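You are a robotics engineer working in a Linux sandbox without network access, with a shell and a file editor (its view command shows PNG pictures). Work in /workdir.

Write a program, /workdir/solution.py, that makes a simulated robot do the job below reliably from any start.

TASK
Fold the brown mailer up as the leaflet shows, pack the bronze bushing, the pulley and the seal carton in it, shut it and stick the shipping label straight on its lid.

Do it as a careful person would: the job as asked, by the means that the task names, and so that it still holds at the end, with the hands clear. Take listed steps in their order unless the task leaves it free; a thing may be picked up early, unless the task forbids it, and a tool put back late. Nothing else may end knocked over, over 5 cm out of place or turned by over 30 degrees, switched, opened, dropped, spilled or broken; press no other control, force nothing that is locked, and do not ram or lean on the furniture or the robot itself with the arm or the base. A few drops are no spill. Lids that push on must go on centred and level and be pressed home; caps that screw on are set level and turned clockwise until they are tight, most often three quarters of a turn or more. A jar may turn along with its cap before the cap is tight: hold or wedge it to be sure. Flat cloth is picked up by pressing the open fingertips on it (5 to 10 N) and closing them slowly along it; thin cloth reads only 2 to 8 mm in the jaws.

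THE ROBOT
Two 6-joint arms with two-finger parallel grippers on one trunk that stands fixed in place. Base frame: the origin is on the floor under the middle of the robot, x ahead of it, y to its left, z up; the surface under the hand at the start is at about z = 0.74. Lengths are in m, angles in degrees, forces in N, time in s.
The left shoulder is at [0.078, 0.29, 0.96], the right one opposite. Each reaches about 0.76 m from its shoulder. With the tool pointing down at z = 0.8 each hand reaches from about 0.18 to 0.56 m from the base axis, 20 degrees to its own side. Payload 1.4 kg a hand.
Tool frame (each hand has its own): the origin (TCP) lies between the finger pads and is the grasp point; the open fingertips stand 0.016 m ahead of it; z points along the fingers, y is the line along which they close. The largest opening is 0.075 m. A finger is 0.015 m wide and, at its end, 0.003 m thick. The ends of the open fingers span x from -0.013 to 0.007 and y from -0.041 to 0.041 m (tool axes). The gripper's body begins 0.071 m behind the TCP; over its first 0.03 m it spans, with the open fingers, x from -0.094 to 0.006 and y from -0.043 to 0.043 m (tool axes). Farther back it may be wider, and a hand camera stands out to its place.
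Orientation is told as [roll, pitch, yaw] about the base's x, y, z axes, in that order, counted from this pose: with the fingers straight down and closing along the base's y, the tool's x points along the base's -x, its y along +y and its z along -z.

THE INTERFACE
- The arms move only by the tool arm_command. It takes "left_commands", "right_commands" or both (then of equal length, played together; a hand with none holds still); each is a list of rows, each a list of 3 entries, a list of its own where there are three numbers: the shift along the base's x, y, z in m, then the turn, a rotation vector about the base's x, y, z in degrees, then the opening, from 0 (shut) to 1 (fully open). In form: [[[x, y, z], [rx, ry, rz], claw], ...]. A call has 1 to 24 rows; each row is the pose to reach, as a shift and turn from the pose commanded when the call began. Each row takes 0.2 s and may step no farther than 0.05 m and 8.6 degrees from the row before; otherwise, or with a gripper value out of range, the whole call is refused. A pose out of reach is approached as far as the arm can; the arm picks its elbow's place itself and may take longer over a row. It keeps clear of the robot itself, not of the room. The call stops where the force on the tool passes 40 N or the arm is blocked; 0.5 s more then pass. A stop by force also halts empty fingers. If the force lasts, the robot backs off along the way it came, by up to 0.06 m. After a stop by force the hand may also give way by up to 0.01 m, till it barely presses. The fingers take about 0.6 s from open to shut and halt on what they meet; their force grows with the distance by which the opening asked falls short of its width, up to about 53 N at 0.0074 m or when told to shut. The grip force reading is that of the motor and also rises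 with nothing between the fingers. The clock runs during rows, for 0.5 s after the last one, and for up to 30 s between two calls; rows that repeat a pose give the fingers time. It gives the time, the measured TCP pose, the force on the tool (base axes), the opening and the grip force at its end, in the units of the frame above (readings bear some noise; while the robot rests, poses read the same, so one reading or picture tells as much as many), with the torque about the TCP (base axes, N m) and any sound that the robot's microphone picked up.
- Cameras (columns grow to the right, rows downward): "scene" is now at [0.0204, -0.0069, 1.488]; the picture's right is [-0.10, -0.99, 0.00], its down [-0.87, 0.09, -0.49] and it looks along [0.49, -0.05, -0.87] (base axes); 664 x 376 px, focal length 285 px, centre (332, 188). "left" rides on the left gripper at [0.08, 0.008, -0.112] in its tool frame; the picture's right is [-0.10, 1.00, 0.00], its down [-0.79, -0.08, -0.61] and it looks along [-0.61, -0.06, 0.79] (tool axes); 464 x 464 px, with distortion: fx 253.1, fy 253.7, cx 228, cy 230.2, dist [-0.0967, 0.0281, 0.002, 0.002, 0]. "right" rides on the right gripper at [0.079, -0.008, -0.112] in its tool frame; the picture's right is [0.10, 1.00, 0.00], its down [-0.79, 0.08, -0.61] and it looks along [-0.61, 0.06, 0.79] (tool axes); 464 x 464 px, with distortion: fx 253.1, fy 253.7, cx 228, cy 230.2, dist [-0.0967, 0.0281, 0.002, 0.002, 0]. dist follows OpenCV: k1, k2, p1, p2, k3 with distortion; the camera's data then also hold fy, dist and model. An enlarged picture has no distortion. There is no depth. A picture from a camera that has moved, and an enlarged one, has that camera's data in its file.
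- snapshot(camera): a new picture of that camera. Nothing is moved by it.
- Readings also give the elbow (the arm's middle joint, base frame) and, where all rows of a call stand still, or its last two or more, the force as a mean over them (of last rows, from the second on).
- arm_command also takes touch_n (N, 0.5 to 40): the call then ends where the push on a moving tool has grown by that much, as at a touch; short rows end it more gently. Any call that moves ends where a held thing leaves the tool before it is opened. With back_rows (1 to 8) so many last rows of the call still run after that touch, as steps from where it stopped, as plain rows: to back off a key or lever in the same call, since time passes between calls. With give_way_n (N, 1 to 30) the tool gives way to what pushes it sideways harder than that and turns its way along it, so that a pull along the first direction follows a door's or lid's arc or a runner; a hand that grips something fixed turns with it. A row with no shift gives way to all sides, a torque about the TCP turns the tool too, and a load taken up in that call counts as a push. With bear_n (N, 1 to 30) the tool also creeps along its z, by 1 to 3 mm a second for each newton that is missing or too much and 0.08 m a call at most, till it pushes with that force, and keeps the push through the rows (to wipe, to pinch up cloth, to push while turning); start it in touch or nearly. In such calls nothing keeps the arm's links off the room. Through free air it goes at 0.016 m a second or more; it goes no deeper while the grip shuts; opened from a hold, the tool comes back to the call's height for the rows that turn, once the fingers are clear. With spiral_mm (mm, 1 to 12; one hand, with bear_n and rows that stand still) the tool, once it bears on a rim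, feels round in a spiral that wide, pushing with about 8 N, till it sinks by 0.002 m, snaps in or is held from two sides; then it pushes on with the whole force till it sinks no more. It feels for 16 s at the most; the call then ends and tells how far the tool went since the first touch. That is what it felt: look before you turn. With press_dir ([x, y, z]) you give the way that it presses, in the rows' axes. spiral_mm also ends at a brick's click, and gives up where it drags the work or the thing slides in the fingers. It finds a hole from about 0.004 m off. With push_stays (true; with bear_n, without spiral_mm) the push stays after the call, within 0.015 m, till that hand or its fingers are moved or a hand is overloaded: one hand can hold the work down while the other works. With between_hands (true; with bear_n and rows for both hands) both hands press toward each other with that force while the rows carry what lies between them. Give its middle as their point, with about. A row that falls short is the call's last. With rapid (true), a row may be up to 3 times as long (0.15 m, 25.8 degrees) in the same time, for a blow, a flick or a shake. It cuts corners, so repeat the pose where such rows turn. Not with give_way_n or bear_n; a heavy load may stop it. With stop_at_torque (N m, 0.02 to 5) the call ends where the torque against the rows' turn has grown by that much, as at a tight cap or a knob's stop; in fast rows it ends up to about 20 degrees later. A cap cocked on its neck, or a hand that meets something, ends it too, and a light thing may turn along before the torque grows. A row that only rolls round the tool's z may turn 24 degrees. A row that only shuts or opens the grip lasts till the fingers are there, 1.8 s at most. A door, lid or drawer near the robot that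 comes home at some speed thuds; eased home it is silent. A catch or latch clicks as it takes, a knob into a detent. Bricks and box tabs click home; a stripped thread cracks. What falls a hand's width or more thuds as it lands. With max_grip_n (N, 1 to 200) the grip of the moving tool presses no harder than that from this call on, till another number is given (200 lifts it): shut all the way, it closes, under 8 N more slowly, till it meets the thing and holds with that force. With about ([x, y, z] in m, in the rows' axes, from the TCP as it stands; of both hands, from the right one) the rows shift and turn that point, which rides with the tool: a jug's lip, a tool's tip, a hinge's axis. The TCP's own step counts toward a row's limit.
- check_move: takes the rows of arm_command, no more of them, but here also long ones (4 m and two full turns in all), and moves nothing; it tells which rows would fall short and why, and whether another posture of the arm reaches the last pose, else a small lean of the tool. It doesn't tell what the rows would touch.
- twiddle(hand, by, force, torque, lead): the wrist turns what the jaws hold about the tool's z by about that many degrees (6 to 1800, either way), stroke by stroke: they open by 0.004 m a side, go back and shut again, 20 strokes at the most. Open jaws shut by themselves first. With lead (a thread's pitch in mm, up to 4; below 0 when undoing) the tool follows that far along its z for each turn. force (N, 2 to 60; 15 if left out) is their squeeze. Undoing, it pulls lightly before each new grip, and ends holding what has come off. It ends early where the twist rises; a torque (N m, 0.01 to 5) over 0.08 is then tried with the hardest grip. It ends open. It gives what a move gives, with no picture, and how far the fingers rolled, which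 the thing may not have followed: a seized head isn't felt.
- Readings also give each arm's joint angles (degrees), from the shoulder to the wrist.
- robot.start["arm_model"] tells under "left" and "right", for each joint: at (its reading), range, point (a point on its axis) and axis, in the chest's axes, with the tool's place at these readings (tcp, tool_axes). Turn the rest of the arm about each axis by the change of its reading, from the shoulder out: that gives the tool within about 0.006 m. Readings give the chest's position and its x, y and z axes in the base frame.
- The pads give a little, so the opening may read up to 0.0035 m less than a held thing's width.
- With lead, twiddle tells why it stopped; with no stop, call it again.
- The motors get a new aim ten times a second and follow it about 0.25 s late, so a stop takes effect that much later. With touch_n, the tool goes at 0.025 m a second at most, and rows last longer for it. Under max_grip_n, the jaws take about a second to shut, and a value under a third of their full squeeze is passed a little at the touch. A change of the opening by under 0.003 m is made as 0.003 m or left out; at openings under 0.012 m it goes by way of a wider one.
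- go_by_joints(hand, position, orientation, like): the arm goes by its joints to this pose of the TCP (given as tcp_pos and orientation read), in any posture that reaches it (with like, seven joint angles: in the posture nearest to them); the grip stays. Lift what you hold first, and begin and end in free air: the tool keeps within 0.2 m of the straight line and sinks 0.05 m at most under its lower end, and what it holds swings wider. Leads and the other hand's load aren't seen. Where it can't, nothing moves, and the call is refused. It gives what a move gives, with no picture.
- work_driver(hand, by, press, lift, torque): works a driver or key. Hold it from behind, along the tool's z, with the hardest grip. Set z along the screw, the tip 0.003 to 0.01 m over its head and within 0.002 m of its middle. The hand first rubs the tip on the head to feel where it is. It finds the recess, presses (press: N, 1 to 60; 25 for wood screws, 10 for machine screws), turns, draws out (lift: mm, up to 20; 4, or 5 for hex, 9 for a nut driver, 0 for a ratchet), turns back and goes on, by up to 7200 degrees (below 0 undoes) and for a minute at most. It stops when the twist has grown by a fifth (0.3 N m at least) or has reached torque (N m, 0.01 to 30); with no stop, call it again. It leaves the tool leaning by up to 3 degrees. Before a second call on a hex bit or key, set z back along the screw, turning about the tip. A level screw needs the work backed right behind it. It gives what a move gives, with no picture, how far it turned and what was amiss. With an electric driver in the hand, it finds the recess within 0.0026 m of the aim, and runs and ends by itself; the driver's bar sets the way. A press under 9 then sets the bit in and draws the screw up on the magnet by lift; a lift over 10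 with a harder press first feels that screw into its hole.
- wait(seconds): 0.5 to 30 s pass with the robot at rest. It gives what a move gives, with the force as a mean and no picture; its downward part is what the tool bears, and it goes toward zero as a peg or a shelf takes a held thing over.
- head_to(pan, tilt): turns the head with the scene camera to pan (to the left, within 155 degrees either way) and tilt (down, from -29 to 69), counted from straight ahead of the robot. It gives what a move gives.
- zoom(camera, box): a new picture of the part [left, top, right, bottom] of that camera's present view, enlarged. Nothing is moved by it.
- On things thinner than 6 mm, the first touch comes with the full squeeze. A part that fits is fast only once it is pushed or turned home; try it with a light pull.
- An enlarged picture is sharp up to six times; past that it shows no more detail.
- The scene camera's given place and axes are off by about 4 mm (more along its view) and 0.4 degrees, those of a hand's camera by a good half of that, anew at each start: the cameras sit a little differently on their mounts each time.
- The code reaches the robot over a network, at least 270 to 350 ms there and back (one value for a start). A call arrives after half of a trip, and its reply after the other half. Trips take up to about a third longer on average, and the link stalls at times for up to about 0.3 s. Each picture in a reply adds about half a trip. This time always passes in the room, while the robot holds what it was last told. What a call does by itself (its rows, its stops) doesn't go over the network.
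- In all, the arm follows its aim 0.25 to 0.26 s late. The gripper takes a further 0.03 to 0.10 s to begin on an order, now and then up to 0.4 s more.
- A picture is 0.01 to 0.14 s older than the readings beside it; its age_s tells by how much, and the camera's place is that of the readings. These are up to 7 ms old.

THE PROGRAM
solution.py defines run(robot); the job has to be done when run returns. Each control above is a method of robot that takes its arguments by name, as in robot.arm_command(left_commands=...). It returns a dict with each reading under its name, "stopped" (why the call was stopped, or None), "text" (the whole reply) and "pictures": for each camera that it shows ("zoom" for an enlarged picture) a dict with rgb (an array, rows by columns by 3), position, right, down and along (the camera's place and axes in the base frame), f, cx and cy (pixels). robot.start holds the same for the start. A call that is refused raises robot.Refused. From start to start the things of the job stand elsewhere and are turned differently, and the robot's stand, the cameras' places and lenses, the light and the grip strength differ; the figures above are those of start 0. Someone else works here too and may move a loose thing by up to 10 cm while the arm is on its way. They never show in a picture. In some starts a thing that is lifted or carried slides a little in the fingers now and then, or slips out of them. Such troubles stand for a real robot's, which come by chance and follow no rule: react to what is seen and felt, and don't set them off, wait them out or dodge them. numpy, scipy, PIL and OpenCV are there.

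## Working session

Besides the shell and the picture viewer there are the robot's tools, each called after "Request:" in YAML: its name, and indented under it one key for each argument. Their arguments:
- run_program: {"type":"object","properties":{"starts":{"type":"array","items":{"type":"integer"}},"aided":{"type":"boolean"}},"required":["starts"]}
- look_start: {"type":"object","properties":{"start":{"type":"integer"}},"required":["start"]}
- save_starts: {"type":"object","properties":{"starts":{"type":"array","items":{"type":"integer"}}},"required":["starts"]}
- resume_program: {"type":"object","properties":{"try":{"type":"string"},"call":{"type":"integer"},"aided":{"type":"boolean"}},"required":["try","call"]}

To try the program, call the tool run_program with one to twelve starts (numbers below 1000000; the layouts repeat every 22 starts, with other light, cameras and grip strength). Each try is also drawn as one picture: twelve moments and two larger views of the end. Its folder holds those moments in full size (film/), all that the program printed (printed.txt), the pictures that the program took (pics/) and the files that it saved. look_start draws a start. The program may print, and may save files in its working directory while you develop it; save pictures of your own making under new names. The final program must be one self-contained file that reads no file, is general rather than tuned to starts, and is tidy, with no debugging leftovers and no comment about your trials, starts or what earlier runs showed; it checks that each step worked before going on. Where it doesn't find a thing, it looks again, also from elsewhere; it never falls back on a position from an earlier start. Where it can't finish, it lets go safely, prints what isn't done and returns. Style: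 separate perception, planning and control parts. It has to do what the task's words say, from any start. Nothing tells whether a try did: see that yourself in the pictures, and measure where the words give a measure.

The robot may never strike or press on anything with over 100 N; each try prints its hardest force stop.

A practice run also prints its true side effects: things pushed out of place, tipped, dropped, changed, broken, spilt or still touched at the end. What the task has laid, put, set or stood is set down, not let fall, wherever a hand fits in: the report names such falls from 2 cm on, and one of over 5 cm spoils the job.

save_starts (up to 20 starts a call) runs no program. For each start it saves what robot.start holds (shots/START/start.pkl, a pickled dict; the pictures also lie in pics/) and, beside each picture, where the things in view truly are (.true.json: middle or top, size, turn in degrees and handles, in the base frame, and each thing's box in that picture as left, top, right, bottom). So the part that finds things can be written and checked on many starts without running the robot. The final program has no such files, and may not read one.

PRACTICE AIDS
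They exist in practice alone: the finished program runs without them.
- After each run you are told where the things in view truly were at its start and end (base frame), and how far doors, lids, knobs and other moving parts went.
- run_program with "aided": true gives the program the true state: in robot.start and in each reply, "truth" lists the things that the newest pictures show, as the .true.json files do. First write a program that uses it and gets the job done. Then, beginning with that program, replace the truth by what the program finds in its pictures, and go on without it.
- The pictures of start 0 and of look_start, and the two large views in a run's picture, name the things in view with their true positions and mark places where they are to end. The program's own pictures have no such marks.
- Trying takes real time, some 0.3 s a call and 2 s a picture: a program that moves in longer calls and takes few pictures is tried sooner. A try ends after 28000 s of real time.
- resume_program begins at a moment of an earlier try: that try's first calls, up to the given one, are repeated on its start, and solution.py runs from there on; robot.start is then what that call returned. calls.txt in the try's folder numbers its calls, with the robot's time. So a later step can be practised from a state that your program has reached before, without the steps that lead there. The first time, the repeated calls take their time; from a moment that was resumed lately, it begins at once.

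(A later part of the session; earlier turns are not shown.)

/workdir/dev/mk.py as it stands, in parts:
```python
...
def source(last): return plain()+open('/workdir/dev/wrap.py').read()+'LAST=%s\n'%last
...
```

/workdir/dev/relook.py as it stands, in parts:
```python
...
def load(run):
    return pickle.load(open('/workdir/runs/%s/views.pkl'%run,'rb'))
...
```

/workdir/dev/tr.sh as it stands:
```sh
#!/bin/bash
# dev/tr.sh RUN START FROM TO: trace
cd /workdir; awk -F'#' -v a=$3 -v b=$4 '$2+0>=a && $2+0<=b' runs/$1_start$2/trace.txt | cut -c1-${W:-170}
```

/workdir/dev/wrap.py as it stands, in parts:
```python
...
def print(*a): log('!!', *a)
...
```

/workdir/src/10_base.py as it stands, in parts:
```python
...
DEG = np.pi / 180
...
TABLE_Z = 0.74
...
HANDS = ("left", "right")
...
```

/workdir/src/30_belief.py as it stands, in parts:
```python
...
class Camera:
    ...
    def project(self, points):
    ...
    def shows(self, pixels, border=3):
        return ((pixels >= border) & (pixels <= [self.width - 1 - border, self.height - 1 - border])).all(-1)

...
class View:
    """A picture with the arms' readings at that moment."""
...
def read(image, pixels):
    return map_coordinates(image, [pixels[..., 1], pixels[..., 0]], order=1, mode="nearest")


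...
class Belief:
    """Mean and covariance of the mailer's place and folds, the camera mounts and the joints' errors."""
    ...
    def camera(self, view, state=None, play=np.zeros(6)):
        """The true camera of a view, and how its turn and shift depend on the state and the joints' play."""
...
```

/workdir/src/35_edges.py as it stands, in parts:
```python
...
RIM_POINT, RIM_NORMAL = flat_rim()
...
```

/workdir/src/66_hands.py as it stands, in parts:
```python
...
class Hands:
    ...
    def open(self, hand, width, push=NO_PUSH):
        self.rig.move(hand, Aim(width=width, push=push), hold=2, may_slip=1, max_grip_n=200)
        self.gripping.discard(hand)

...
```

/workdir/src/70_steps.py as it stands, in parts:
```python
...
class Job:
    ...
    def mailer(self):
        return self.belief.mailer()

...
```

```bash
cd /workdir && dev/tr.sh 114 35 48 72 | cut -c1-120; grep -n "^#\?6[5-9]\|^7[01]" runs/114_start35/calls.txt | cut -c1-200 | head; cat src/55_eyes.py; cat src/37_shape.py
```

```text
#50 l [-375 44 77] lag[-1 0 3] F[2 -6 -1] w75  
#52 l [-376 62 25] lag[0 3 5] F[2 -8 0] w75  
#53 l [-378 72 16] lag[2 -0 0] F[2 -7 1] w75  
#54 l [-375 69 16] lag[-1 3 1] F[3 -8 1] w75  
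#55 l [-376 73 17] lag[0 -1 -1] F[1 -4 1] w75  
#56 l [-376 70 3] lag[-0 2 -1] F[0 1 7] w75  
#57 l [-376 70 4] lag[-0 2 -0] F[-0 0 1] w75  
#58 l [-376 70 4] lag[-0 4 -1] F[2 -8 2] w75  
#59 l [-376 71 4] lag[0 3 -0] F[1 -5 2] w38  
#60 l [-377 71 4] lag[1 3 -0] F[1 -5 2] w38  
#61 l [-375 66 31] lag[-1 6 9] F[-0 0 -2] w38  
#63 l [-509 -298 36] lag[-3 3 4] F[-3 2 -2] w38  
#64 l [-512 -297 25] lag[-2 1 1] F[1 0 1] w38  
#65 l [-513 -297 24] lag[-1 1 2] F[1 -0 1] w38  
#66 l [-515 -295 24] lag[1 -1 2] F[0 -0 1] w38  
#67 l [-514 -297 24] lag[-1 1 2] F[0 1 1] w38  
#68 l [-516 -299 14] lag[-1 1 1] F[1 0 0] w38  
#69 l [-517 -299 5] lag[-0 1 0] F[1 1 1] w38  
#70 l [-512 -308 5] lag[-6 9 1] F[1 -2 2] w62  
#71 l [-513 -297 55] lag[4 4 0] F[-1 -1 -2] w63  
#72 l [-458 -321 219] lag[0 2 1] F[-1 -1 -1] w0  
65:65 146.3 s arm_command
66:66 147.6 s arm_command
67:67 148.8 s arm_command
68:68 150.1 s arm_command
69:69 151.7 s arm_command
70:70 153.4 s arm_command
71:71 154.8 s arm_command


# ======================================================================================
# Perception in action: taking the pictures that the estimate needs
# ======================================================================================

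HEAD_TILT = 56.0


class Eyes:
    def __init__(self, rig, belief):
        self.rig, self.belief = rig, belief
        self.overview = None

    def survey(self, pan=0.0, tilt=HEAD_TILT):
        self.rig.turn_head(pan, tilt)
        self.overview = self.rig.view("scene")
        return self.overview

    def view_of(self, points, margin):
        """An enlarged picture of the scene that holds some points and a margin round them."""
        camera = self.belief.camera(self.overview)[0]
        pixels, border = camera.project(points), margin * camera.scale_at(points.mean(0))
        size = np.array([camera.width, camera.height])
        return self.rig.view("scene", np.r_[np.clip(pixels.min(0) - border, 0, size - 20), np.clip(pixels.max(0) + border, 20, size)])

    def fit_flat(self, view, start=None, reaches=(8, 5, 3, 2)):
        """Take a view of the flat blank into the estimate if its edges fit."""
        mean, cov, matches = fit_edges(self.belief, [view], start, reaches)
        if match_share(matches) < 0.6:
            return False
        self.belief.mean, self.belief.cov, self.belief.seen = mean, cov, mean[:ANGLES.stop].copy()
        return True

    def find_flat_blank(self):
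        for pan, tilt in ((0, HEAD_TILT), (0, HEAD_TILT + 6), (12, HEAD_TILT), (-12, HEAD_TILT)):
            centre = search_flat_blank(self.belief, self.survey(pan, tilt))[1]
            view = self.view_of(np.array([[*centre, TABLE_Z]]), 0.27)
            self.belief.expect_place(0.02, 5, *search_flat_blank(self.belief, view)[1:])
            if self.fit_flat(view):
                self.belief.colours["scene"] = colours_round_blank(self.belief, view)
                self.belief.table = Table(self.belief, self.overview)
                return
        raise Failure("the flat mailer was not found")

    def calibrate_with(self, hand):
        """Learn an arm's errors from its camera's view of the flat blank. Returns the colours seen, or None."""
        view = self.rig.view(hand)
        if self.fit_flat(view, align_hand_view(self.belief, view), (5, 3, 2)):
            return colours_round_blank(self.belief, view)
        return None

    def look(self, polish=True):
        """Bring the estimate of the mailer up to date."""
        belief = self.belief
        for crease, spread in zip(CREASES, belief.spread()[ANGLES] / DEG):
            if crease in belief.springy:
                belief.expect_fold(crease, max(spread, 5))
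        for margin in (0.03, 0.13, 0.05):
            belief.expect_place(0.01, 3)
            view = self.view_of(np.vstack([corners_of(belief.mailer(state)) for state in (belief.mean, belief.seen)]), margin)
            search = ShapeSearch(belief, view)
            state = self.best_fit(search, polish)
            misfit = search.misfit(state)
            if misfit < 400 and search.camera.shows(search.camera.project(corners_of(belief.mailer(state))), 0).all():
                break
            belief.mean[:ANGLES.stop] = state
            belief.expect({crease: None for crease in belief.springy})
        mailer = belief.mailer(state)
        if mailer.angles["lid"] > 25 and min(mailer.angles[side + " inner wall"] for side in HANDS) > 80:
            wings = {side + " lid wing": 92 for side in HANDS}
            state = np.r_[state[PLACEMENT], [*mailer.folded({**wings, **lid_seen(mailer, view, search.camera)}).angles.values()] * np.array(DEG)]
        belief.trust(state, 0.01, 3, 2)
        belief.seen = state
        if misfit > 4000:
            raise Failure("the mailer does not look as it should")

    def best_fit(self, search, polish):
        """The state that explains a view best, out of those that its silhouette and its edges suggest."""
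        view, (best, second, *_) = search.view, search.candidates(self.belief.seen)

        def chosen(fits):
            return max(fits, key=lambda fit: search.fine_score(fit[0]) + 10 * fit[1])[0]

        fits = [self.fitted(view, best, 4), self.fitted(view, np.r_[best[PLACEMENT], self.belief.mean[ANGLES]], 6, (10, 7, 5, 3, 2))]
        if polish:
            fits += [self.fitted(view, search.polished(state), 1.5) for state, _ in fits] + [self.fitted(view, second, 4)]
            fits += [self.fitted(view, search.ears_sought(chosen(fits)), 2)]
        return chosen(fits)

    def glance(self):
        """Bring the mailer's place up to date; hands may hide or bend parts of it."""
        belief = self.belief
        for margin in (0.03, 0.13):
            near = copy.deepcopy(belief)
            near.trust(belief.mean[:ANGLES.stop], 0.01, 3, 2)
            view = self.view_of(corners_of(belief.mailer()), margin)
            state = self.fitted(view, ShapeSearch(near, view).candidates(belief.seen)[0], 2)[0]
            moved = np.linalg.norm(state[:2] - belief.mean[:2])
            belief.mean[PLACEMENT] = belief.seen[PLACEMENT] = state[PLACEMENT]
            if moved < margin:
                return

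    def fitted(self, view, state, folds, reaches=(5, 3, 2)):
        """A state of the mailer, refined by its edges, and how many more samples of them fit than do not."""
        near = copy.deepcopy(self.belief)
        near.trust(state, 0.003, 1, folds)
        mean, _, matches = fit_edges(near, [view], None, reaches)
        return mean[:ANGLES.stop], sum(2 * matched - seen for matched, seen in matches.values())

    def spot(self, name, near, reach=0.05):
        """A close look at a thing that should be near a place."""
        view = self.view_of(near[None], reach + 0.06)
        sighting = find_thing(name, self.belief, view, near, reach)
        return facing_feeder(sighting, self.belief, view) if name == LABEL and near[2] > FEEDER_TOP - MM else sighting

    def find(self, name):
        """Seek a thing where it was, then all over the table, then also with the head turned."""
        belief = self.belief
        height, side = (FEEDER_TOP, -1) if name == LABEL else (TABLE_Z, 1)

        def guesses():
            if name in belief.things:
                yield belief.things[name].place, 0.4
            for pan in (0, 25 * side):
                if pan:
                    self.survey(pan)
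                for y in (0.35 * side, 0.0, -0.35 * side):
                    zone = np.array([(belief.table.front + belief.table.back) / 2, y, height])
                    yield find_thing(name, belief, self.view_of(zone[None], 0.26), zone, 0.34).place, 0.6

        pose, sightings = self.overview, []
        for near, convincing in guesses():
            sightings.append(self.spot(name, near))
            if sightings[-1].quality > convincing:
                break
        if self.overview is not pose:
            self.survey()
        sighting = max(sightings, key=lambda sighting: sighting.quality)
        if sighting.quality < 0.35:
            raise Failure(f"the {name} was not found")
        belief.things[name] = sighting
        return sighting

    def sight_from(self, hand, name, near, reach):
        """A thing as a hand's camera sees it, or None."""
        sighting = find_thing(name, self.belief, self.rig.view(hand), near, reach)
        return sighting if sighting.quality > 0.5 else None


def card_evidence(view, colours):
    """A picture that is 1 on card, lit or shaded, -1 on the table and 0 on all else."""
    gap = max(colours.yellow - colours.table_yellow, 0.06)
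    yellow = np.clip((view.yellow - colours.yellow + gap / 2) / (gap / 4), -1, 1)
    bright = np.clip((view.light - colours.light + 0.25) / 0.1, 0, 1)
    warm = cv2.erode((view.warmth > colours.warmth - 0.24).astype(np.uint8), np.ones((3, 3)))
    return (warm * np.minimum(yellow + bright, 1)).astype(np.float32)


CORNER_PANEL = np.concatenate([[number] * len(panel.outline) for number, panel in enumerate(PANELS.values())])
CORNER_POINT = np.vstack([np.c_[panel.outline, np.full(len(panel.outline), CARD / 2)] for panel in PANELS.values()])
CORNER_SPLITS = np.flatnonzero(np.diff(CORNER_PANEL)) + 1


def corners_of(mailer):
    return np.einsum("nij,nj->ni", mailer.rotations[CORNER_PANEL], CORNER_POINT) + mailer.shifts[CORNER_PANEL]


def silhouette(mailer, camera):
    mask = np.zeros((camera.height, camera.width), np.uint8)
    polygons = np.split(np.round(16 * camera.project(corners_of(mailer))).astype(np.int32), CORNER_SPLITS)
    for polygon in polygons:
        cv2.fillPoly(mask, [polygon], 1, shift=4)
    cv2.polylines(mask, polygons, True, 1, max(1, round(0.7 * CARD * camera.scale_at(mailer.origin))), shift=4)
    return mask


ACROSS_FLUTES = np.abs(EDGE_NORMAL[:, 1]) > 0.7


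def flutes_seen(mailer, view, camera):
    """How many samples of the edges that are cut across the flutes show their dashes, less those that do not."""
    panels = EDGE_PANEL[ACROSS_FLUTES]
    rotations = mailer.rotations[panels]
    points = np.einsum("nij,nj->ni", rotations, EDGE_POINT[ACROSS_FLUTES]) + mailer.shifts[panels]
    outward = np.einsum("nij,nj->ni", rotations, EDGE_NORMAL[ACROSS_FLUTES])
    to_eye = camera.position - points
    seen = (outward * to_eye).sum(1) > 0.4 * np.linalg.norm(to_eye, axis=1)
    seen[seen] = mailer.first_hit(camera.position, points[seen], panels[seen])[1] > 0.997
    along = np.cross(outward, rotations[:, :, 2])[seen, None] * np.linspace(-3.2 * MM, 3.2 * MM, 5)[:, None]
    pixels = camera.project(points[seen, None] + along)
    on_card = (read(view.warmth, pixels).mean(1) > 0.1) & camera.shows(pixels).all(1)
    return np.clip(read(view.light, pixels).std(1) / 0.06 - 0.6, -0.6, 1) @ on_card


def shape_moves():
    """The changes of the state that a search tries: of the place, of one crease, of a crease against the next."""
    basis = np.eye(ANGLES.stop)
    folds = dict(zip(CREASES, basis[ANGLES] * DEG))
    moves = [basis[0] * 0.7 * MM, basis[1] * 0.7 * MM, basis[5] * 0.25 * DEG] + list(folds.values())
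    return moves + [folds[panel.parent] - folds[name] for name, panel in PANELS.items()
                    if panel.parent in folds and panel.axis @ PANELS[panel.parent].axis > 0.5]


SHAPE_MOVES = shape_moves()


class ShapeSearch:
    """Seeks the mailer's place and folds by its silhouette."""

    def __init__(self, belief, view):
        self.belief, self.view, self.camera = belief, view, belief.camera(view)[0]
        self.evidence = card_evidence(view, belief.colours[view.name])
        self.pixel_area = (self.camera.scale_at(belief.mean[:3]) * MM) ** -2
        self.expected, self.spread = belief.mean[:ANGLES.stop], belief.spread()[:ANGLES.stop]
        self.moves = [move for move in SHAPE_MOVES if (self.spread[ANGLES][move[ANGLES] != 0] > 4.5 * DEG).all()]
        ears = np.r_[np.zeros(ANGLES.start, bool), [crease.endswith("ear") for crease in CREASES]]
        self.ear_moves, self.most_surprise = [move for move in self.moves if move[ears].any()], np.where(ears, 100, np.inf)

    def score(self, state):
        """The area of card that a state explains (square mm), less costs for what is unlikely."""
        mailer = self.belief.mailer(state)
        explained = cv2.sumElems(self.evidence * silhouette(mailer, self.camera))[0] * self.pixel_area
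        sunk = np.maximum(TABLE_Z - corners_of(mailer)[:, 2], 0).max() / MM
        surprise = np.minimum(60 * np.log1p(((state - self.expected) / self.spread) ** 2), self.most_surprise)
        return explained - surprise.sum() - 20 * sunk

    def climb(self, state, sizes=(30, 12, 5, 2)):
        best = self.score(state)
        for size in sizes:
            for _ in range(3):
                before = best
                for move in self.moves:
                    for step in (size * move, -size * move):
                        while (score := self.score(state + step)) > best:
                            state, best = state + step, score
                if best < before + 20:
                    break
        return best, state

    def fine_score(self, state):
        return self.score(state) + 18 * flutes_seen(self.belief.mailer(state), self.view, self.camera)

    def polished(self, state):
        """The state with each doubtful crease where its cut edge shows best."""
        for move in [move for move in self.moves if move[ANGLES].any()] * 2:
            options = [state + size * move for size in np.arange(-27, 28, 1.5)]
            state = max(options, key=self.fine_score)
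        return state

    def ears_sought(self, state):
        """The state with each ear where its cut edge shows best; the silhouette seldom tells whether it is folded."""
        for move in self.ear_moves:
            options = [state + (angle - state @ move / DEG ** 2) * move for angle in np.arange(-60, 130, 2.0)]
            state = max([state] + options, key=self.fine_score)
        return state

    def relocated(self, state, reach=0.14):
        """The same shape at the place and yaw where it fits best."""
        options, pad = [], int(reach * self.camera.scale_at(state[:3]))
        evidence = np.pad(self.evidence, pad)
        for swing in range(-40, 41, 8):
            turned = state.copy()
            turned[5] += swing * DEG
            scores = cv2.matchTemplate(evidence, silhouette(self.belief.mailer(turned), self.camera).astype(np.float32), cv2.TM_CCORR)
            shift = np.array(cv2.minMaxLoc(scores)[3]) - pad
            turned[:3] = self.camera.back_project(self.camera.project(state[:3]) + shift, TABLE_Z)
            options.append((self.score(turned), turned))
        return max(options, key=lambda option: option[0])[1]

    def misfit(self, state):
        """The area (square mm) of the larger patches in which a state and the picture disagree."""
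        mask = silhouette(self.belief.mailer(state), self.camera)
        card = cv2.GaussianBlur(self.evidence, (0, 0), 1.5)
        count, pieces = cv2.connectedComponents((card > 0.4).astype(np.uint8))
        shares = np.bincount(pieces[mask > 0], minlength=count) / np.maximum(np.bincount(pieces.ravel()), 1)
        wrong = np.where(mask > 0, card < -0.4, (pieces > 0) & (shares[pieces] > 0.2))
        side = int(5 / np.sqrt(self.pixel_area)) + 1
        return cv2.morphologyEx(wrong.astype(np.uint8), cv2.MORPH_OPEN, np.ones((side, side))).sum() * self.pixel_area

    def candidates(self, earlier):
        """States near the expected one and near an earlier one, or else wherever the mailer has gone; the best first."""
        options = [self.climb(self.expected), self.climb(earlier)]
        if self.misfit(max(options, key=lambda option: option[0])[1]) > 400:
            options += [self.climb(self.relocated(start), (12, 5, 30, 12, 5, 2)) for start in (self.expected, earlier)]
        return [state for _, state in sorted(options, key=lambda option: -option[0])]


def tuck_behind_wall(lid):
    """The angle of a tuck flap that leans on the inside of the front wall."""
    return np.interp(lid, [58, 70, 80, 90], [109, 104, 98, 90])


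def lid_seen(mailer, view, camera):
    """The angles of a lowered lid and of its tuck flap, from the steps of brightness along a band over the box."""
    rows, rim = np.arange(-66, 45, 0.5), -BOTTOM_Y - 1
    band = np.array([[mailer.at(x, y, 64) for x in range(-52, -21, 2)] for y in rows])
    light = np.median(read(view.light, camera.project(band)), axis=1)
    steps = maximum_filter1d(light, 5) - minimum_filter1d(light, 5)
    _, eye_y, eye_z = (camera.position - mailer.origin) @ mailer.axes / MM

    def row_of_point(point):
        _, y, z = (point - mailer.origin) @ mailer.axes / MM
        return eye_y + (y - eye_y) * (eye_z - 64) / (eye_z - z)

    def misfit(angles):
        """Steps that are missing at the crease and at the flap's end, and steps that show on plain card."""
        shape = mailer.folded(angles)
        crease, end = (row_of_point(shape.on_panel("tuck flap", -37, y, -1.4)) for y in (214.2, 271.8))
        end = max(end, rim) if angles["lid"] > 58 else end
        lines = [crease, end] if end < rim else [crease, end, rim, rim + 5]
        plain = ((rows > end) | (rows < rim)) & (np.abs(rows[:, None] - lines).min(1) > 3.5)
        at_crease, at_end = np.interp([crease, end], rows, steps, left=0.3, right=0.1)
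        missing = 0.06 / max(at_crease, 0.02) if crease > rim + 5 else 0.9 + abs(crease - rim) / 50
        unusual = ((angles["tuck flap"] - 68) / 25) ** 2 * (angles["lid"] <= 58)
        return missing + unusual + 0.4 / max(at_end, 0.02) + 5 * np.clip(steps[plain] - 0.04, 0, 0.2).sum()

    options = [{"lid": lid, "tuck flap": tuck} for lid in np.arange(20, 58.1) for tuck in range(50, 91, 2)]
    return min(options + [{"lid": lid, "tuck flap": tuck_behind_wall(lid)} for lid in np.arange(59, 93.1)], key=misfit)
```

```bash
cd /workdir && cat src/40_things.py | sed -n 1,125p; ls runs/114_start35/pics | head -5; grep -h "^table" runs/114_start*/log.txt runs/110_start*/log.txt | tr '\n' ';'; ls shots | tr '\n' ' '
```

```text
def rings(*layers):
    return MM * np.array([(radius * cos(a), radius * sin(a), z) for radius, z in layers for a in range(0, 360, 20)])


def block(x, y, z):
    return MM * np.array([(a * x, b * y, c * z) for a in (-0.5, 0.5) for b in (-0.5, 0.5) for c in (0, 1)])


CARTON, PULLEY, BUSHING, LABEL = "seal carton", "pulley", "bronze bushing", "shipping label"
PARTS = (CARTON, PULLEY, BUSHING)
SHAPES = {
    CARTON: block(50, 40, 17),
    PULLEY: rings((21, 0), (21, 17)),
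    BUSHING: rings((19.5, 0), (19.5, 3), (15, 18)),
    LABEL: block(76, 70, 0),
}
FEEDER_TOP = TABLE_Z + 0.075
FEEDER_MIDDLE = np.array([0.0, 0.048, 0.0])  # from the middle of the label that it offers


class Sighting(NamedTuple):
    """The middle of a thing's foot, its yaw, and how well the picture shows it there (1 at best)."""
    place: np.ndarray
    yaw: float
    quality: float

    def at(self, offset):
        return self.place + np.array(offset) @ turn(UP, self.yaw).T


def thing_evidence(name, view, colours, scale):
    """A picture that is 1 where the colour is that of a thing and -1 where it is not."""
    warmth, light, yellow = view.warmth - colours.warmth, view.light - colours.light, view.yellow - colours.yellow
    burnt = view.light > np.log(180)  # the red of bright card may be cut off, so green stands in for it
    cool = np.where(burnt, (-0.26 - warmth - yellow) / 0.08, (-0.2 - warmth) / 0.06)
    neutral = np.minimum(cool, (warmth + 0.65) / 0.1)
    if name == BUSHING:
        margin = (warmth + 1.5 * yellow - 0.25) / 0.15
    elif name == CARTON:
        margin = (-0.6 - warmth) / 0.15
    elif name == PULLEY:
        margin = np.minimum(neutral, np.clip((light + 1.0) / 0.4, -0.2, 1))
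    else:
        side = 2 * int(4 * MM * scale) + 1
        margin = cv2.morphologyEx(np.minimum(neutral, (light + 0.3) / 0.15), cv2.MORPH_CLOSE, np.ones((side, side)))
    return np.clip(margin, -1, 1).astype(np.float32)


def top_view(image, camera, xs, ys, height):
    """A picture's values over a level grid, 0 where it has none."""
    grid = np.stack(np.meshgrid(xs, ys, [height], indexing="ij"), -1)[:, :, 0]
    pixels = camera.project(grid)
    return (read(image, pixels) * camera.shows(pixels, 1)).astype(np.float32)


def find_thing(name, belief, view, near, reach):
    """The best sighting of a thing within some reach of a place."""
    camera, shape = belief.camera(view)[0], SHAPES[name]
    evidence = thing_evidence(name, view, belief.colours[view.name], camera.scale_at(near))
    cell, inner, outer = 2.5 * MM, 0.8 * shape[:, 1].max(), np.linalg.norm(shape[:, :2], axis=1).max()
    steps = np.arange(-int(1.6 * outer / cell), int(1.6 * outer / cell) + 1) * cell
    radii = np.hypot(*np.meshgrid(steps, steps))
    disc, ring = radii < inner, (radii > 1.25 * outer) & (radii < 1.6 * outer)
    steps = np.arange(-reach - 2 * outer, reach + 2 * outer, cell)
    top = top_view(evidence, camera, near[0] + steps, near[1] + steps, near[2] + shape[:, 2].mean())
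    scores = cv2.filter2D(top, -1, disc / disc.sum() - ring / ring.sum())
    scores[np.hypot(*np.meshgrid(steps, steps)) > reach] = -2
    start = near[:2] + steps[list(np.unravel_index(scores.argmax(), scores.shape))]

    def covered(pose, growth=1.0):
        points = Sighting(np.r_[pose[:2], near[2]], pose[2], 0).at(shape * [growth, growth, 1])
        hull = cv2.convexHull(np.round(16 * camera.project(points)).astype(np.int32))
        return cv2.fillConvexPoly(np.zeros(evidence.shape, np.uint8), hull, 1, shift=4) > 0

    def refined(pose):
        best = evidence[covered(pose)].sum()
        for size in (4, 2, 1, 2, 0.5, 1, 0.5):
            for move in size * np.vstack([np.diag([MM, MM, 1.5]), -np.diag([MM, MM, 1.5])]):
                while (score := evidence[covered(pose + move)].sum()) > best:
                    pose, best = pose + move, score
        return best, pose

    rough = max((np.r_[start, yaw] for yaw in range(-90, 90, 15)), key=lambda pose: evidence[covered(pose)].sum())
    best, pose = max(refined(rough), refined(rough + [0, 0, 90]), key=lambda fit: fit[0])
    around = evidence[covered(pose, 1.6) & ~covered(pose, 1.2)]
    quality = best / max(covered(pose).sum(), 1) - np.maximum(around, 0).sum() / max(len(around), 1)
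    return Sighting(np.r_[pose[:2], near[2]], pose[2], float(quality))


def facing_feeder(label, belief, view):
    """The sighting of the label on its feeder, turned so that its Y points into the feeder's dark body."""
    camera = belief.camera(view)[0]

    def warmth_behind(option):
        return read(view.warmth, camera.project(option.at([(x, 0.085, 0) for x in (-0.03, 0, 0.03)]))).mean()

    return min((label, label._replace(yaw=wrap(label.yaw + 180))), key=warmth_behind)


class Table:
    """Where the table's top is free: from its front edge to what stands at its back."""

    XS, YS = np.arange(0.15, 0.95, 0.005), np.arange(-0.7, 0.7, 0.005)

    def __init__(self, belief, view):
        camera, colours = belief.camera(view)[0], belief.colours[view.name]
        warm, bright = view.warmth > colours.warmth - 0.24, view.light > colours.light - 0.28
        wood, paper, bare = (
            top_view(mask.astype(np.float32), camera, self.XS, self.YS, TABLE_Z) > 0.5
            for mask in (warm, bright & ~warm, warm & ~bright)
        )
        self.front = self.XS[np.argmax(wood[:, np.abs(self.YS) < 0.45].mean(1) > 0.75)] + 0.01
        leaflet = (paper[:, np.abs(self.YS) < 0.4].sum(1) > 30) & (self.XS > self.front + 0.3)
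        self.back = self.XS[np.argmax(leaflet)] if leaflet.any() else self.front + 0.45
        self.bare = cv2.blur(bare.astype(np.float32), (17, 17))

    def is_bare(self, place):
        return self.bare[np.searchsorted(self.XS, place[0]), np.searchsorted(self.YS, place[1])] > 0.9
000_left.json
000_left.png
000_right.json
000_right.png
000_scene.json
table 0.315 0.765 (472,-17,-102);table 0.320 0.805 (425,-40,-87);table 0.315 0.770 (447,17,-79);table 0.320 0.795 (532,100,131);table 0.225 0.720 (494,-153,26);table 0.265 0.745 (463,-66,-105);table 0.365 0.865 (478,126,-74);table 0.265 0.755 (390,-23,-106);table 0.315 0.755 (492,93,-76);table 0.200 0.760 (472,-17,-102);table 0.315 0.795 (425,-40,-87);table 0.230 0.705 (361,98,-127);table 0.310 0.810 (461,135,-95);table 0.225 0.720 (494,-153,26);table 0.265 0.740 (463,-66,-105);table 0.365 0.865 (478,126,-74);table 0.270 0.765 (376,-55,-75);table 0.265 0.755 (390,-23,-106);table 0.315 0.760 (492,93,-76);table 0.200 0.760 (472,-17,-102);table 0.310 0.795 (425,-40,-87);table 0.270 0.745 (355,72,-90);table 0.230 0.705 (361,98,-127);table 0.320 0.735 (454,-16,-51);0 1 10 11 12 13 14 15 16 17 18 19 2 20 21 3 35 4 44 45 46 47 48 49 5 50 51 52 53 54 55 56 57 58 59 6 60 61 62 63 64 65 66 67 68 69 7 70 71 72 73 74 75 76 77 78 79 8 80 81 82 9 
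```

```bash
cd /workdir && python3 - <<'E'
import pickle,cv2,numpy as np
ims=[]
for s in (35,101):
    V=pickle.load(open(f'runs/114_start{s}/views.pkl','rb'))
    ims.append(cv2.imdecode(V[0]['view'][1]['rgb'],1)[:,:,::-1])
cv2.imwrite('tmp/a.png',np.vstack(ims))
E
```

```text
(no output)
```

View /workdir/tmp/a.png

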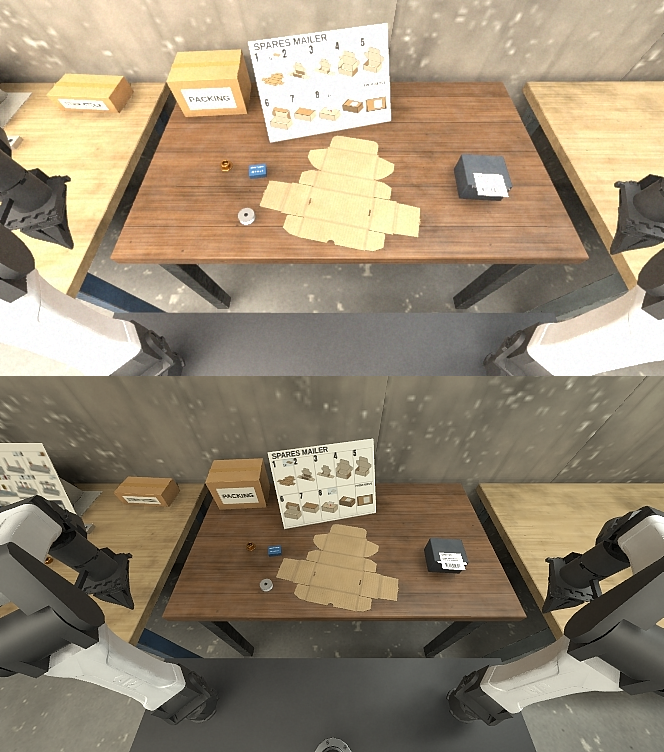

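```bash
cd /workdir && sed -n 1,110p src/35_edges.py | grep -n "class View" -A32; grep -n "def colours_round_blank" -A22 src/35_edges.py; grep -n "class Colours" -A8 src/*.py; ls dev/*.py | grep -v "/e[0-9]" | tr '\n' ' '; cat dev/sights.py | head -30
```

```text
189:def colours_round_blank(belief, view):
190-    """The colours on both sides of the rim of the flat blank, whose place is known."""
191-    mailer, camera, balls = belief.mailer(), belief.camera(view)[0], belief.robot_balls(view)
192-
193-    def medians(depths):
194-        points = np.vstack([RIM_POINT + depth * RIM_NORMAL for depth in depths]) @ mailer.axes.T + mailer.origin
195-        pixels = camera.project(points[~hidden_by_balls(camera.position, points, balls, 0.01)])
196-        values = np.array([read(image, pixels[camera.shows(pixels)]) for image in (view.light, view.warmth, view.yellow)])
197-        return np.median(values[:, values[1] > belief.colours[view.name].warmth - 0.22], axis=1)
198-
199-    return Colours(*medians((-0.01, -0.02)), medians((0.01, 0.02, 0.04))[2])
src/30_belief.py:59:class Colours(NamedTuple):
src/30_belief.py-60-    """How lit card looks to one camera, and how yellow the table is."""
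src/30_belief.py-61-    light: float
src/30_belief.py-62-    warmth: float
src/30_belief.py-63-    yellow: float
src/30_belief.py-64-    table_yellow: float
src/30_belief.py-65-
src/30_belief.py-66-
src/30_belief.py-67-def read(image, pixels):
dev/caldraw.py dev/calfree.py dev/caljoint.py dev/calq.py dev/cols.py dev/dry.py dev/ears.py dev/ed.py dev/fake.py dev/fric.py dev/gview.py dev/kin.py dev/lags.py dev/lay.py dev/layouts.py dev/lids.py dev/looks.py dev/mk.py dev/model.py dev/mont.py dev/off.py dev/reach_items.py dev/reach_label.py dev/rect.py dev/relook.py dev/seg.py dev/sights.py dev/t1.py dev/tops.py dev/wrap.py dev/x_body.py "re-evaluates all saved sightings with the present and a trial evidence"
import sys; sys.path.insert(0,'/workdir/dev'); import mk,os,re,glob; os.chdir('/workdir/tmp'); exec(mk.source(0))
def getview(d):
    n,p,j,w=d['view']; return View(n,dict(p,rgb=cv2.imdecode(p['rgb'],1)),j,w), unplain(Belief(),pickle.loads(d['prior']))
old=thing_evidence
def new(name, view, colours, scale):
    warmth, light, yellow = view.warmth - colours.warmth, view.light - colours.light, view.yellow - colours.yellow
    neutral = np.minimum((-0.26 - warmth - yellow) / 0.08, (warmth + 0.65) / 0.1)
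    if name == PULLEY: margin = np.minimum(neutral, np.clip((light + 1.0) / 0.4, -0.2, 1))
    elif name == LABEL:
        side = 2 * int(4 * MM * scale) + 1
        margin = cv2.morphologyEx(np.minimum(neutral, (light + 0.3) / 0.15), cv2.MORPH_CLOSE, np.ones((side, side)))
    else: return old(name, view, colours, scale)
    return np.clip(margin, -1, 1).astype(np.float32)
res={}
for run in sorted(glob.glob('/workdir/runs/109_*')+glob.glob('/workdir/runs/110_*')):
    V=pickle.load(open(run+'/views.pkl','rb'))
    for l in open(run+'/log.txt'):
        m=re.search(r'(spot|hand) (.+?) p(\d+) (.*) true \((-?\d+),(-?\d+),(-?\d+),(-?\d+)\)',l)
        if not m: continue
        kind,name,k=m[1],m[2],int(m[3]); t=np.array([int(m[i]) for i in (5,6,7)])*1e-3
        view,b=getview(V[k]); near=np.r_[t[:2],t[2] if name==LABEL else TABLE_Z]
        if not b.camera(view)[0].shows(b.camera(view)[0].project(near[None]),20).all(): continue
        o=[]
        for f in (old,):
            thing_evidence=f; s=find_thing(name,b,view,near,.04); o+=[s.quality,np.linalg.norm(s.place-near)*1e3]
        res.setdefault((kind,name),[]).append((run.split('/')[-1],k,*o))
for key,r in res.items():
    a=np.array([x[2:] for x in r]); builtins.print(key,len(r),'median',np.round(np.median(a,0),2).tolist())
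    for x in sorted(r,key=lambda x:min(x[2::2]))[:6]: builtins.print('    ',x[0],x[1],np.round(x[2:],2).tolist())
```

```bash
cd /workdir && sed -n 1,193p src/30_belief.py
```

```text
# ======================================================================================
# Perception: one estimate of the mailer, the cameras and the arms' reading errors
# ======================================================================================


class Camera:
    def __init__(self, picture, position, axes):
        self.picture, self.position, self.axes = picture, position, axes
        self.height, self.width = picture["rgb"].shape[:2]

    def project(self, points):
        local = (points - self.position) @ self.axes
        depth = np.maximum(local[..., 2], 1e-3)
        x, y = local[..., 0] / depth, local[..., 1] / depth
        if "dist" in self.picture:
            k1, k2, p1, p2, _ = self.picture["dist"]
            r2 = np.minimum(x * x + y * y, 2.5)
            gain = 1 + k1 * r2 + k2 * r2 * r2
            x, y = (x * gain + 2 * p1 * x * y + p2 * (r2 + 2 * x * x),
                    y * gain + p1 * (r2 + 2 * y * y) + 2 * p2 * x * y)
        f = self.picture["f"]
        return np.stack([self.picture["cx"] + f * x, self.picture["cy"] + self.picture.get("fy", f) * y], -1)

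    def back_project(self, pixel, height):
        """The place at a height that a pixel shows."""
        f = self.picture["f"]
        matrix = np.array([[f, 0, self.picture["cx"]], [0, self.picture.get("fy", f), self.picture["cy"]], [0, 0, 1]], float)
        level = cv2.undistortPoints(np.array([[pixel]], float), matrix, np.array(self.picture.get("dist", [0] * 5), float))
        ray = self.axes @ np.r_[level[0, 0], 1]
        return self.position + ray * (height - self.position[2]) / min(ray[2], -1e-3)

    def scale_at(self, place):
        """Pixels per metre."""
        return self.picture["f"] / max((place - self.position) @ self.axes[:, 2], 1e-3)

    def shows(self, pixels, border=3):
        return ((pixels >= border) & (pixels <= [self.width - 1 - border, self.height - 1 - border])).all(-1)

    def moved(self, twist, centre):
        rotation = exp_rot(twist[:3])
        return Camera(self.picture, rotation @ (self.position - centre) + centre + twist[3:], rotation @ self.axes)


class View:
    """A picture with the arms' readings at that moment."""

    def __init__(self, name, picture, joints, widths):
        self.name, self.picture, self.joints, self.widths = name, picture, joints, widths
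        self.position = np.array(picture["position"], float)
        axes = np.column_stack([picture["right"], picture["down"], picture["along"]])
        self.axes = Rotation.from_matrix(axes).as_matrix()
        logs = np.log(cv2.GaussianBlur(picture["rgb"].astype(np.float32), (0, 0), 0.6) + 4)
        self.light = logs[..., 1]
        self.warmth = cv2.GaussianBlur(logs[..., 0] - logs[..., 2], (0, 0), 1.0)
        self.yellow = cv2.GaussianBlur(2 * logs[..., 1] - logs[..., 0] - logs[..., 2], (0, 0), 1.0)


class Colours(NamedTuple):
    """How lit card looks to one camera, and how yellow the table is."""
    light: float
    warmth: float
    yellow: float
    table_yellow: float


def read(image, pixels):
    return map_coordinates(image, [pixels[..., 1], pixels[..., 0]], order=1, mode="nearest")


PLACEMENT, ANGLES, SCENE_MOUNT = slice(0, 6), slice(6, 22), slice(22, 28)
OFFSETS = {"left": slice(28, 34), "right": slice(46, 52)}
FLEX = {"left": slice(34, 40), "right": slice(52, 58)}
HAND_MOUNT = {"left": slice(40, 46), "right": slice(58, 64)}
BASE_SHIFT = {"left": slice(64, 67), "right": slice(67, 70)}
STATE_SIZE = 70


def zeroing_ties():
    """Each arm's shift nearly cancels what its joints' errors do to the TCP when the tool points down in front of it."""
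    ties = np.eye(STATE_SIZE)
    for hand, chain in CHAINS.items():
        joints = chain.solve(chain.base + [0.32, 0, 0.08], DOWN)
        tcp, _, points, axes = chain.forward(joints)
        slopes = np.cross(axes, tcp - points).T
        ties[BASE_SHIFT[hand], OFFSETS[hand]] = -slopes
        ties[BASE_SHIFT[hand], FLEX[hand]] = -slopes * chain.weight_torques(joints)
    return ties


class Belief:
    """Mean and covariance of the mailer's place and folds, the camera mounts and the joints' errors."""

    def __init__(self):
        self.mean, spread = np.zeros(STATE_SIZE), np.zeros(STATE_SIZE)
        self.mean[2] = TABLE_Z
        spread[PLACEMENT] = [0.01, 0.01, 0.1 * MM, 0.03 * DEG, 0.03 * DEG, 3 * DEG]
        spread[ANGLES] = 0.05 * DEG
        spread[SCENE_MOUNT] = [0.4 * DEG] * 3 + [5 * MM] * 3
        for hand in HANDS:
            spread[OFFSETS[hand]] = np.array([0.6, 0.6, 0.6, 3, 2, 3]) * DEG
            self.mean[FLEX[hand]] = np.array([0.08, 0.05, 0.07, 0.33, 0.28, 0.3]) * DEG
            spread[FLEX[hand]] = np.array([0.01, 0.06, 0.06, 0.15, 0.15, 0.01]) * DEG
            spread[HAND_MOUNT[hand]] = [0.25 * DEG] * 3 + [2.5 * MM] * 3
            self.mean[BASE_SHIFT[hand]], spread[BASE_SHIFT[hand]] = 3 * MM * UP, 3 * MM
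        ties = zeroing_ties()
        self.mean, self.cov = ties @ self.mean, ties * spread ** 2 @ ties.T
        self.colours = {}  # by camera
        self.springy = set()  # creases that have been bent and that nothing holds
        self.seen = self.mean[:ANGLES.stop].copy()  # the mailer at the last look
        self.table = None
        self.things = {}  # sightings of what stands on the table or in the mailer, by name

    def mailer(self, state=None):
        state = self.mean if state is None else state
        return Mailer(state[PLACEMENT], state[ANGLES])

    def loosen(self, index, spread, value=None):
        """Forget what was known of one number."""
        self.cov[index, :] = self.cov[:, index] = 0
        self.cov[index, index] = spread ** 2
        if value is not None:
            self.mean[index] = value

    def expect_place(self, shift, degrees, centre=None, yaw=None):
        for axis in (0, 1):
            self.loosen(axis, shift, None if centre is None else centre[axis])
        self.loosen(5, degrees * DEG, None if yaw is None else yaw * DEG)

    def expect_fold(self, crease, spread, angle=None):
        self.loosen(ANGLES.start + CREASES.index(crease), spread * DEG, None if angle is None else angle * DEG)

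    def expect(self, folds):
        """Creases are about to be worked; the next look has to tell whether they rest at these angles."""
        self.springy |= set(folds)
        for crease, angle in folds.items():
            self.expect_fold(crease, 10, angle)

    def hold_fast(self, folds):
        """Creases are locked at these angles."""
        self.springy -= set(folds)
        for crease, angle in folds.items():
            self.expect_fold(crease, 0.05, angle)
            self.seen[ANGLES.start + CREASES.index(crease)] = angle * DEG

    def trust(self, state, shift, degrees, folds):
        """Take the mailer to be near a state: within a shift, a turn, and at most so many degrees at springy creases."""
        self.expect_place(shift, degrees, state[:2], state[5] / DEG)
        for crease, angle, spread in zip(CREASES, state[ANGLES] / DEG, self.spread()[ANGLES] / DEG):
            self.expect_fold(crease, folds if spread > 4.5 else 2 if crease in self.springy else 0.05, angle)

    def spread(self):
        return np.sqrt(np.diag(self.cov))

    def fix_calibration(self):
        """From now on pictures tell of the mailer alone."""
        for index in range(ANGLES.stop, STATE_SIZE):
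            self.loosen(index, 1e-5)

    def joint_errors(self, hand, joints, state=None):
        """True joint angles less those read, for an arm that bears only its own weight."""
        state = self.mean if state is None else state
        return state[OFFSETS[hand]] + state[FLEX[hand]] * CHAINS[hand].weight_torques(joints)

    def camera(self, view, state=None, play=np.zeros(6)):
        """The true camera of a view, and how its turn and shift depend on the state and the joints' play."""
        state = self.mean if state is None else state
        slopes = np.zeros((6, STATE_SIZE))
        if view.name == "scene":
            slopes[:, SCENE_MOUNT] = np.eye(6)
            camera = Camera(view.picture, view.position, view.axes)
            return camera.moved(state[SCENE_MOUNT] + 0.1 * play, view.position), slopes, 0.1 * np.eye(6)
        chain, joints = CHAINS[view.name], view.joints[view.name]
        read_tcp, read_axes = chain.forward(joints)[:2]
        tcp, axes, points, joint_axes = chain.forward(joints + self.joint_errors(view.name, joints, state) + play)
        mount = state[HAND_MOUNT[view.name]]
        position = tcp + axes @ (read_axes.T @ (view.position - read_tcp) + mount[3:])
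        by_joint = np.vstack([joint_axes.T, np.cross(joint_axes, position - points).T])
        slopes[:, OFFSETS[view.name]] = by_joint
        slopes[:, FLEX[view.name]] = by_joint * chain.weight_torques(joints)
        slopes[:, HAND_MOUNT[view.name]] = np.kron(np.eye(2), axes)
        slopes[3:, BASE_SHIFT[view.name]] = np.eye(3)
        position = position + state[BASE_SHIFT[view.name]]
        return Camera(view.picture, position, axes @ exp_rot(mount[:3]) @ read_axes.T @ view.axes), slopes, by_joint

    def robot_balls(self, view, state=None):
        state = self.mean if state is None else state
        return np.vstack([
            CHAINS[hand].balls(joints + self.joint_errors(hand, joints, state), view.widths[hand])
            + np.r_[state[BASE_SHIFT[hand]], 0]
            for hand, joints in view.joints.items()
        ])
```

```bash
cd /workdir && cat > dev/expo.py <<'E'
"colours of card, table and floor in the first scene picture of all saved starts"
import sys; sys.path.insert(0,'/workdir/dev'); import mk,os,re,glob,json; os.chdir('/workdir/tmp'); exec(mk.source(0))
rows=[]
for d in sorted(glob.glob('/workdir/shots/*'),key=lambda d:int(d.split('/')[-1])):
    s=int(d.split('/')[-1]); st=pickle.load(open(d+'/start.pkl','rb'))
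    tj=json.load(open(glob.glob(d+'/pics/*scene.true.json')[0])); things=tj if isinstance(tj,list) else tj.get('things',tj)
    m=[t for t in things if t['name']=='brown mailer']
    if not m: continue
    m=m[0]; b=Belief()
    v=View('scene',st['pictures']['scene'],{h:np.delete(st[h+'_joint angles'],2)*DEG for h in HANDS},{h:.075 for h in HANDS})
    b.mean[:2]=m['centre'][:2]; b.mean[5]=m['yaw']*DEG
    cam=b.camera(v)[0]; M=b.mailer()
    def med(points):
        px=cam.project(points); px=px[cam.shows(px)]
        return np.array([np.median(read(i,px)) for i in (v.light,v.warmth,v.yellow)]) if len(px) else np.full(3,np.nan), px
    card,px=med((RIM_POINT-.015*RIM_NORMAL)@M.axes.T+M.origin); tab,_=med((RIM_POINT+.03*RIM_NORMAL)@M.axes.T+M.origin)
    fl,_=med(np.array([(.195,y,TABLE_Z) for y in np.arange(-.3,.3,.01)]))
    rgb=np.median(st['pictures']['scene']['rgb'][px[:,1].astype(int),px[:,0].astype(int)],0)
    rows.append((s,rgb,card,tab,fl))
for s,rgb,c,t,f in sorted(rows,key=lambda r:-r[1][0])[:14]+sorted(rows,key=lambda r:-r[1][0])[-4:]:
    builtins.print(s,rgb.astype(int),*[np.round(x,2).tolist() for x in (c,t,f)])
builtins.print(len(rows))
E
python3 dev/expo.py
```

```text
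35 [253 228 168] [5.449999809265137, 0.36000001430511475, 0.1899999976158142] [4.869999885559082, 0.550000011920929, 0.019999999552965164] [4.940000057220459, 0.15000000596046448, 0.05000000074505806]
62 [214 181 135] [5.21999979019165, 0.44999998807907104, 0.11999999731779099] [4.659999847412109, 0.5799999833106995, 0.05000000074505806] [4.449999809265137, 0.14000000059604645, 0.05000000074505806]
58 [211 173 121] [5.179999828338623, 0.550000011920929, 0.1599999964237213] [4.639999866485596, 0.6600000262260437, 0.07000000029802322] [4.360000133514404, 0.18000000715255737, 0.09000000357627869]
4 [208 180 131] [5.210000038146973, 0.44999998807907104, 0.1599999964237213] [4.659999847412109, 0.49000000953674316, 0.05999999865889549] [4.599999904632568, 0.029999999329447746, 0.05000000074505806]
73 [203 179 138] [5.179999828338623, 0.3499999940395355, 0.11999999731779099] [4.539999961853027, 0.28999999165534973, 0.03999999910593033] [4.429999828338623, -0.07999999821186066, 0.029999999329447746]
59 [201 171 130] [5.139999866485596, 0.4000000059604645, 0.09000000357627869] [4.5, 0.4099999964237213, 0.009999999776482582] [4.53000020980835, 0.029999999329447746, 0.009999999776482582]
75 [200 177 135] [5.199999809265137, 0.3799999952316284, 0.14000000059604645] [4.599999904632568, 0.41999998688697815, 0.05000000074505806] [4.489999771118164, 0.009999999776482582, 0.07000000029802322]
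14 [198 173 136] [5.150000095367432, 0.3799999952316284, 0.10000000149011612] [4.619999885559082, 0.4399999976158142, 0.019999999552965164] [4.389999866485596, -0.05000000074505806, 0.0]
55 [195 165 122] [5.130000114440918, 0.44999998807907104, 0.12999999523162842] [4.610000133514404, 0.5299999713897705, 0.029999999329447746] [4.340000152587891, 0.05000000074505806, 0.03999999910593033]
67 [195 174 140] [5.179999828338623, 0.3100000023841858, 0.09000000357627869] [4.570000171661377, 0.07000000029802322, 0.029999999329447746] [4.570000171661377, -0.07000000029802322, 0.0]
52 [193 168 126] [5.150000095367432, 0.4099999964237213, 0.12999999523162842] [4.630000114440918, 0.47999998927116394, 0.03999999910593033] [4.46999979019165, 0.019999999552965164, 0.03999999910593033]
53 [192 159 120] [5.090000152587891, 0.44999998807907104, 0.07999999821186066] [4.46999979019165, 0.47999998927116394, -0.019999999552965164] [4.340000152587891, 0.07000000029802322, -0.009999999776482582]
60 [190 160 125] [5.099999904632568, 0.38999998569488525, 0.07000000029802322] [4.5, 0.4000000059604645, -0.009999999776482582] [4.369999885559082, 0.009999999776482582, -0.029999999329447746]
0 [188 150 108] [5.050000190734863, 0.5299999713897705, 0.10000000149011612] [4.510000228881836, 0.5699999928474426, -0.009999999776482582] [4.400000095367432, 0.1599999964237213, 0.009999999776482582]
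49 [147 125  97] [4.849999904632568, 0.38999998569488525, 0.07999999821186066] [4.309999942779541, 0.33000001311302185, 0.0] [4.260000228881836, 0.019999999552965164, 0.0]
12 [145 129 104] [4.900000095367432, 0.2800000011920929, 0.07000000029802322] [4.380000114440918, -0.009999999776482582, -0.019999999552965164] [4.630000114440918, 0.10000000149011612, 0.03999999910593033]
72 [133 106  81] [4.659999847412109, 0.5199999809265137, 0.07000000029802322] [4.389999866485596, 0.5400000214576721, 0.0] [4.139999866485596, 0.09000000357627869, -0.019999999552965164]
81 [124 103  76] [4.659999847412109, 0.4399999976158142, 0.09000000357627869] [4.050000190734863, 0.49000000953674316, 0.029999999329447746] [4.110000133514404, 0.11999999731779099, 0.029999999329447746]
62
```

```bash
cd /workdir && cat dev/looks.py; cat dev/tops.py | head -30; cat dev/mk.py
```

```text
"python3 dev/looks.py RUNGLOB [python] : replays every look offline, lists fold errors"
import sys,glob; sys.path.insert(0,'/workdir/dev'); import mk,os; os.chdir('/workdir/tmp'); exec(mk.source(0))
from multiprocessing import Pool
LONG={SHORT('brown mailer '+c):c for c in CREASES}
def cases(run):
    V=pickle.load(open(run+'/views.pkl','rb')); T=[]; now={}
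    for l in open(run+'/trace.txt'):
        m=re.match(r'#(\d+)',l)
        if m: now={**now,**{LONG[k]:float(v) for k,v in re.findall(r' (\w+)=(-?\d+)',l) if k in LONG}}; T.append((int(m[1]),now))
    for l in open(run+'/log.txt'):
        m=re.search(r'#(\d+) look p(\d+)',l)
        if m and 'tilt' not in l:
            k=int(m[2])
            while V[k-1]['n']==V[k]['n']-1 and ('p%d '%(k-1)) not in open(run+'/log.txt').read(): k-=1
            d=V[k]; d['now']=d.get('now') or [t for n,t in [(0,{})]+T if n<=d['n']][-1]
            if pickle.loads(d['prior'])['springy']: yield run.split('/')[-1],k,d
def one(c):
    run,k,d=c; n,p,j,w=d['view']; view=View(n,dict(p,rgb=cv2.imdecode(p['rgb'],1)),j,w); b=unplain(Belief(),pickle.loads(d['prior']))
    Dev.now=d['now']; PRE(b); E=Eyes(None,b); E.view_of=lambda *a:view; t=time.time()
    try: LOOK(E,polish=b.mailer().angles['lid']<60)
    except Failure as e: return '%s p%d %s'%(run,k,e),99,0
    M=b.mailer(); e={SHORT('brown mailer '+c):round(M.angles[c]-d['now'].get(c,0)) for c in CREASES if abs(M.angles[c]-d['now'].get(c,0))>4.5 and c in b.springy}
    return '%s p%d %s'%(run,k,e) if e else '',sum(map(abs,e.values())),time.time()-t
LOOK=Eyes.look.__closure__[[c for c in Eyes.look.__code__.co_freevars].index('f')].cell_contents; PRE=lambda b:None
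if len(sys.argv)>2: exec(sys.argv[2])
C=[c for r in sorted(glob.glob('/workdir/runs/'+sys.argv[1])) for c in cases(r) if eval(os.environ.get('IF','1'),{'r':c[0],'k':c[1]})]
with Pool(2) as P: R=P.map(one,C)
for r in R:
    if r[0]: builtins.print(r[0])
builtins.print(len(R),'looks, bad',sum(r[1]>0 for r in R),'sum',sum(r[1] for r in R),'time %.1f'%np.mean([r[2] for r in R]))
import sys,json,glob,pickle; sys.path.insert(0,'/workdir/dev')
exec(''.join(open(f).read() for f in sorted(glob.glob('/workdir/src/*.py'))))
import mont
ims=[]
for s in range(22):
    st=pickle.load(open('/workdir/shots/%d/start.pkl'%s,'rb')); p=st['pictures']['scene']
    cam=Camera(p,np.array(p['position']),np.column_stack([p['right'],p['down'],p['along']]))
    X,Y=np.meshgrid(np.arange(1.0,.1,-.004),np.arange(.75,-.65,-.004),indexing='ij')
    px=cam.project(np.dstack([X,Y,0*X+TABLE_Z])).astype(np.float32)
    im=cv2.remap(p['rgb'][...,::-1].copy(),px[...,0],px[...,1],cv2.INTER_LINEAR)
    for x in (.2,.3,.7): r=int((1-x)/.004); im[r,::4]=(0,255,255)
    for y in (.5,0,.6): c=int((.75-y)/.004); im[::4,c]=(0,255,255)
    cv2.putText(im,str(s),(5,25),0,.8,(0,255,0),2); ims.append(im)
mont.mont(ims,5,350)
"python3 dev/mk.py LAST_STEP [RUN MARK] : builds a logging solution.py;  python3 dev/mk.py final : the plain program"
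import sys,glob,pickle
def plain(): return ''.join(open(f).read() for f in sorted(glob.glob('/workdir/src/*.py')))
def source(last): return plain()+open('/workdir/dev/wrap.py').read()+'LAST=%s\n'%last
def blob(run,mark):
    d=(glob.glob('/workdir/runs/%s'%run)+glob.glob('/workdir/runs/%s_*'%run))[0]; return d,pickle.load(open(d+'/marks.pkl','rb'))[mark]
if __name__=='__main__':
    s=plain() if sys.argv[1]=='final' else source(sys.argv[1])
    if len(sys.argv)>2:
        d,b=blob(*sys.argv[2:4]); s+='\nRESUME='+repr(b)+'\n'; print(d.split('/')[-1],'call',sys.argv[3])
    if len(sys.argv)>4: s+=open(sys.argv[4]).read()
    compile(s,'solution.py','exec'); open('/workdir/solution.py','w').write(s)
```

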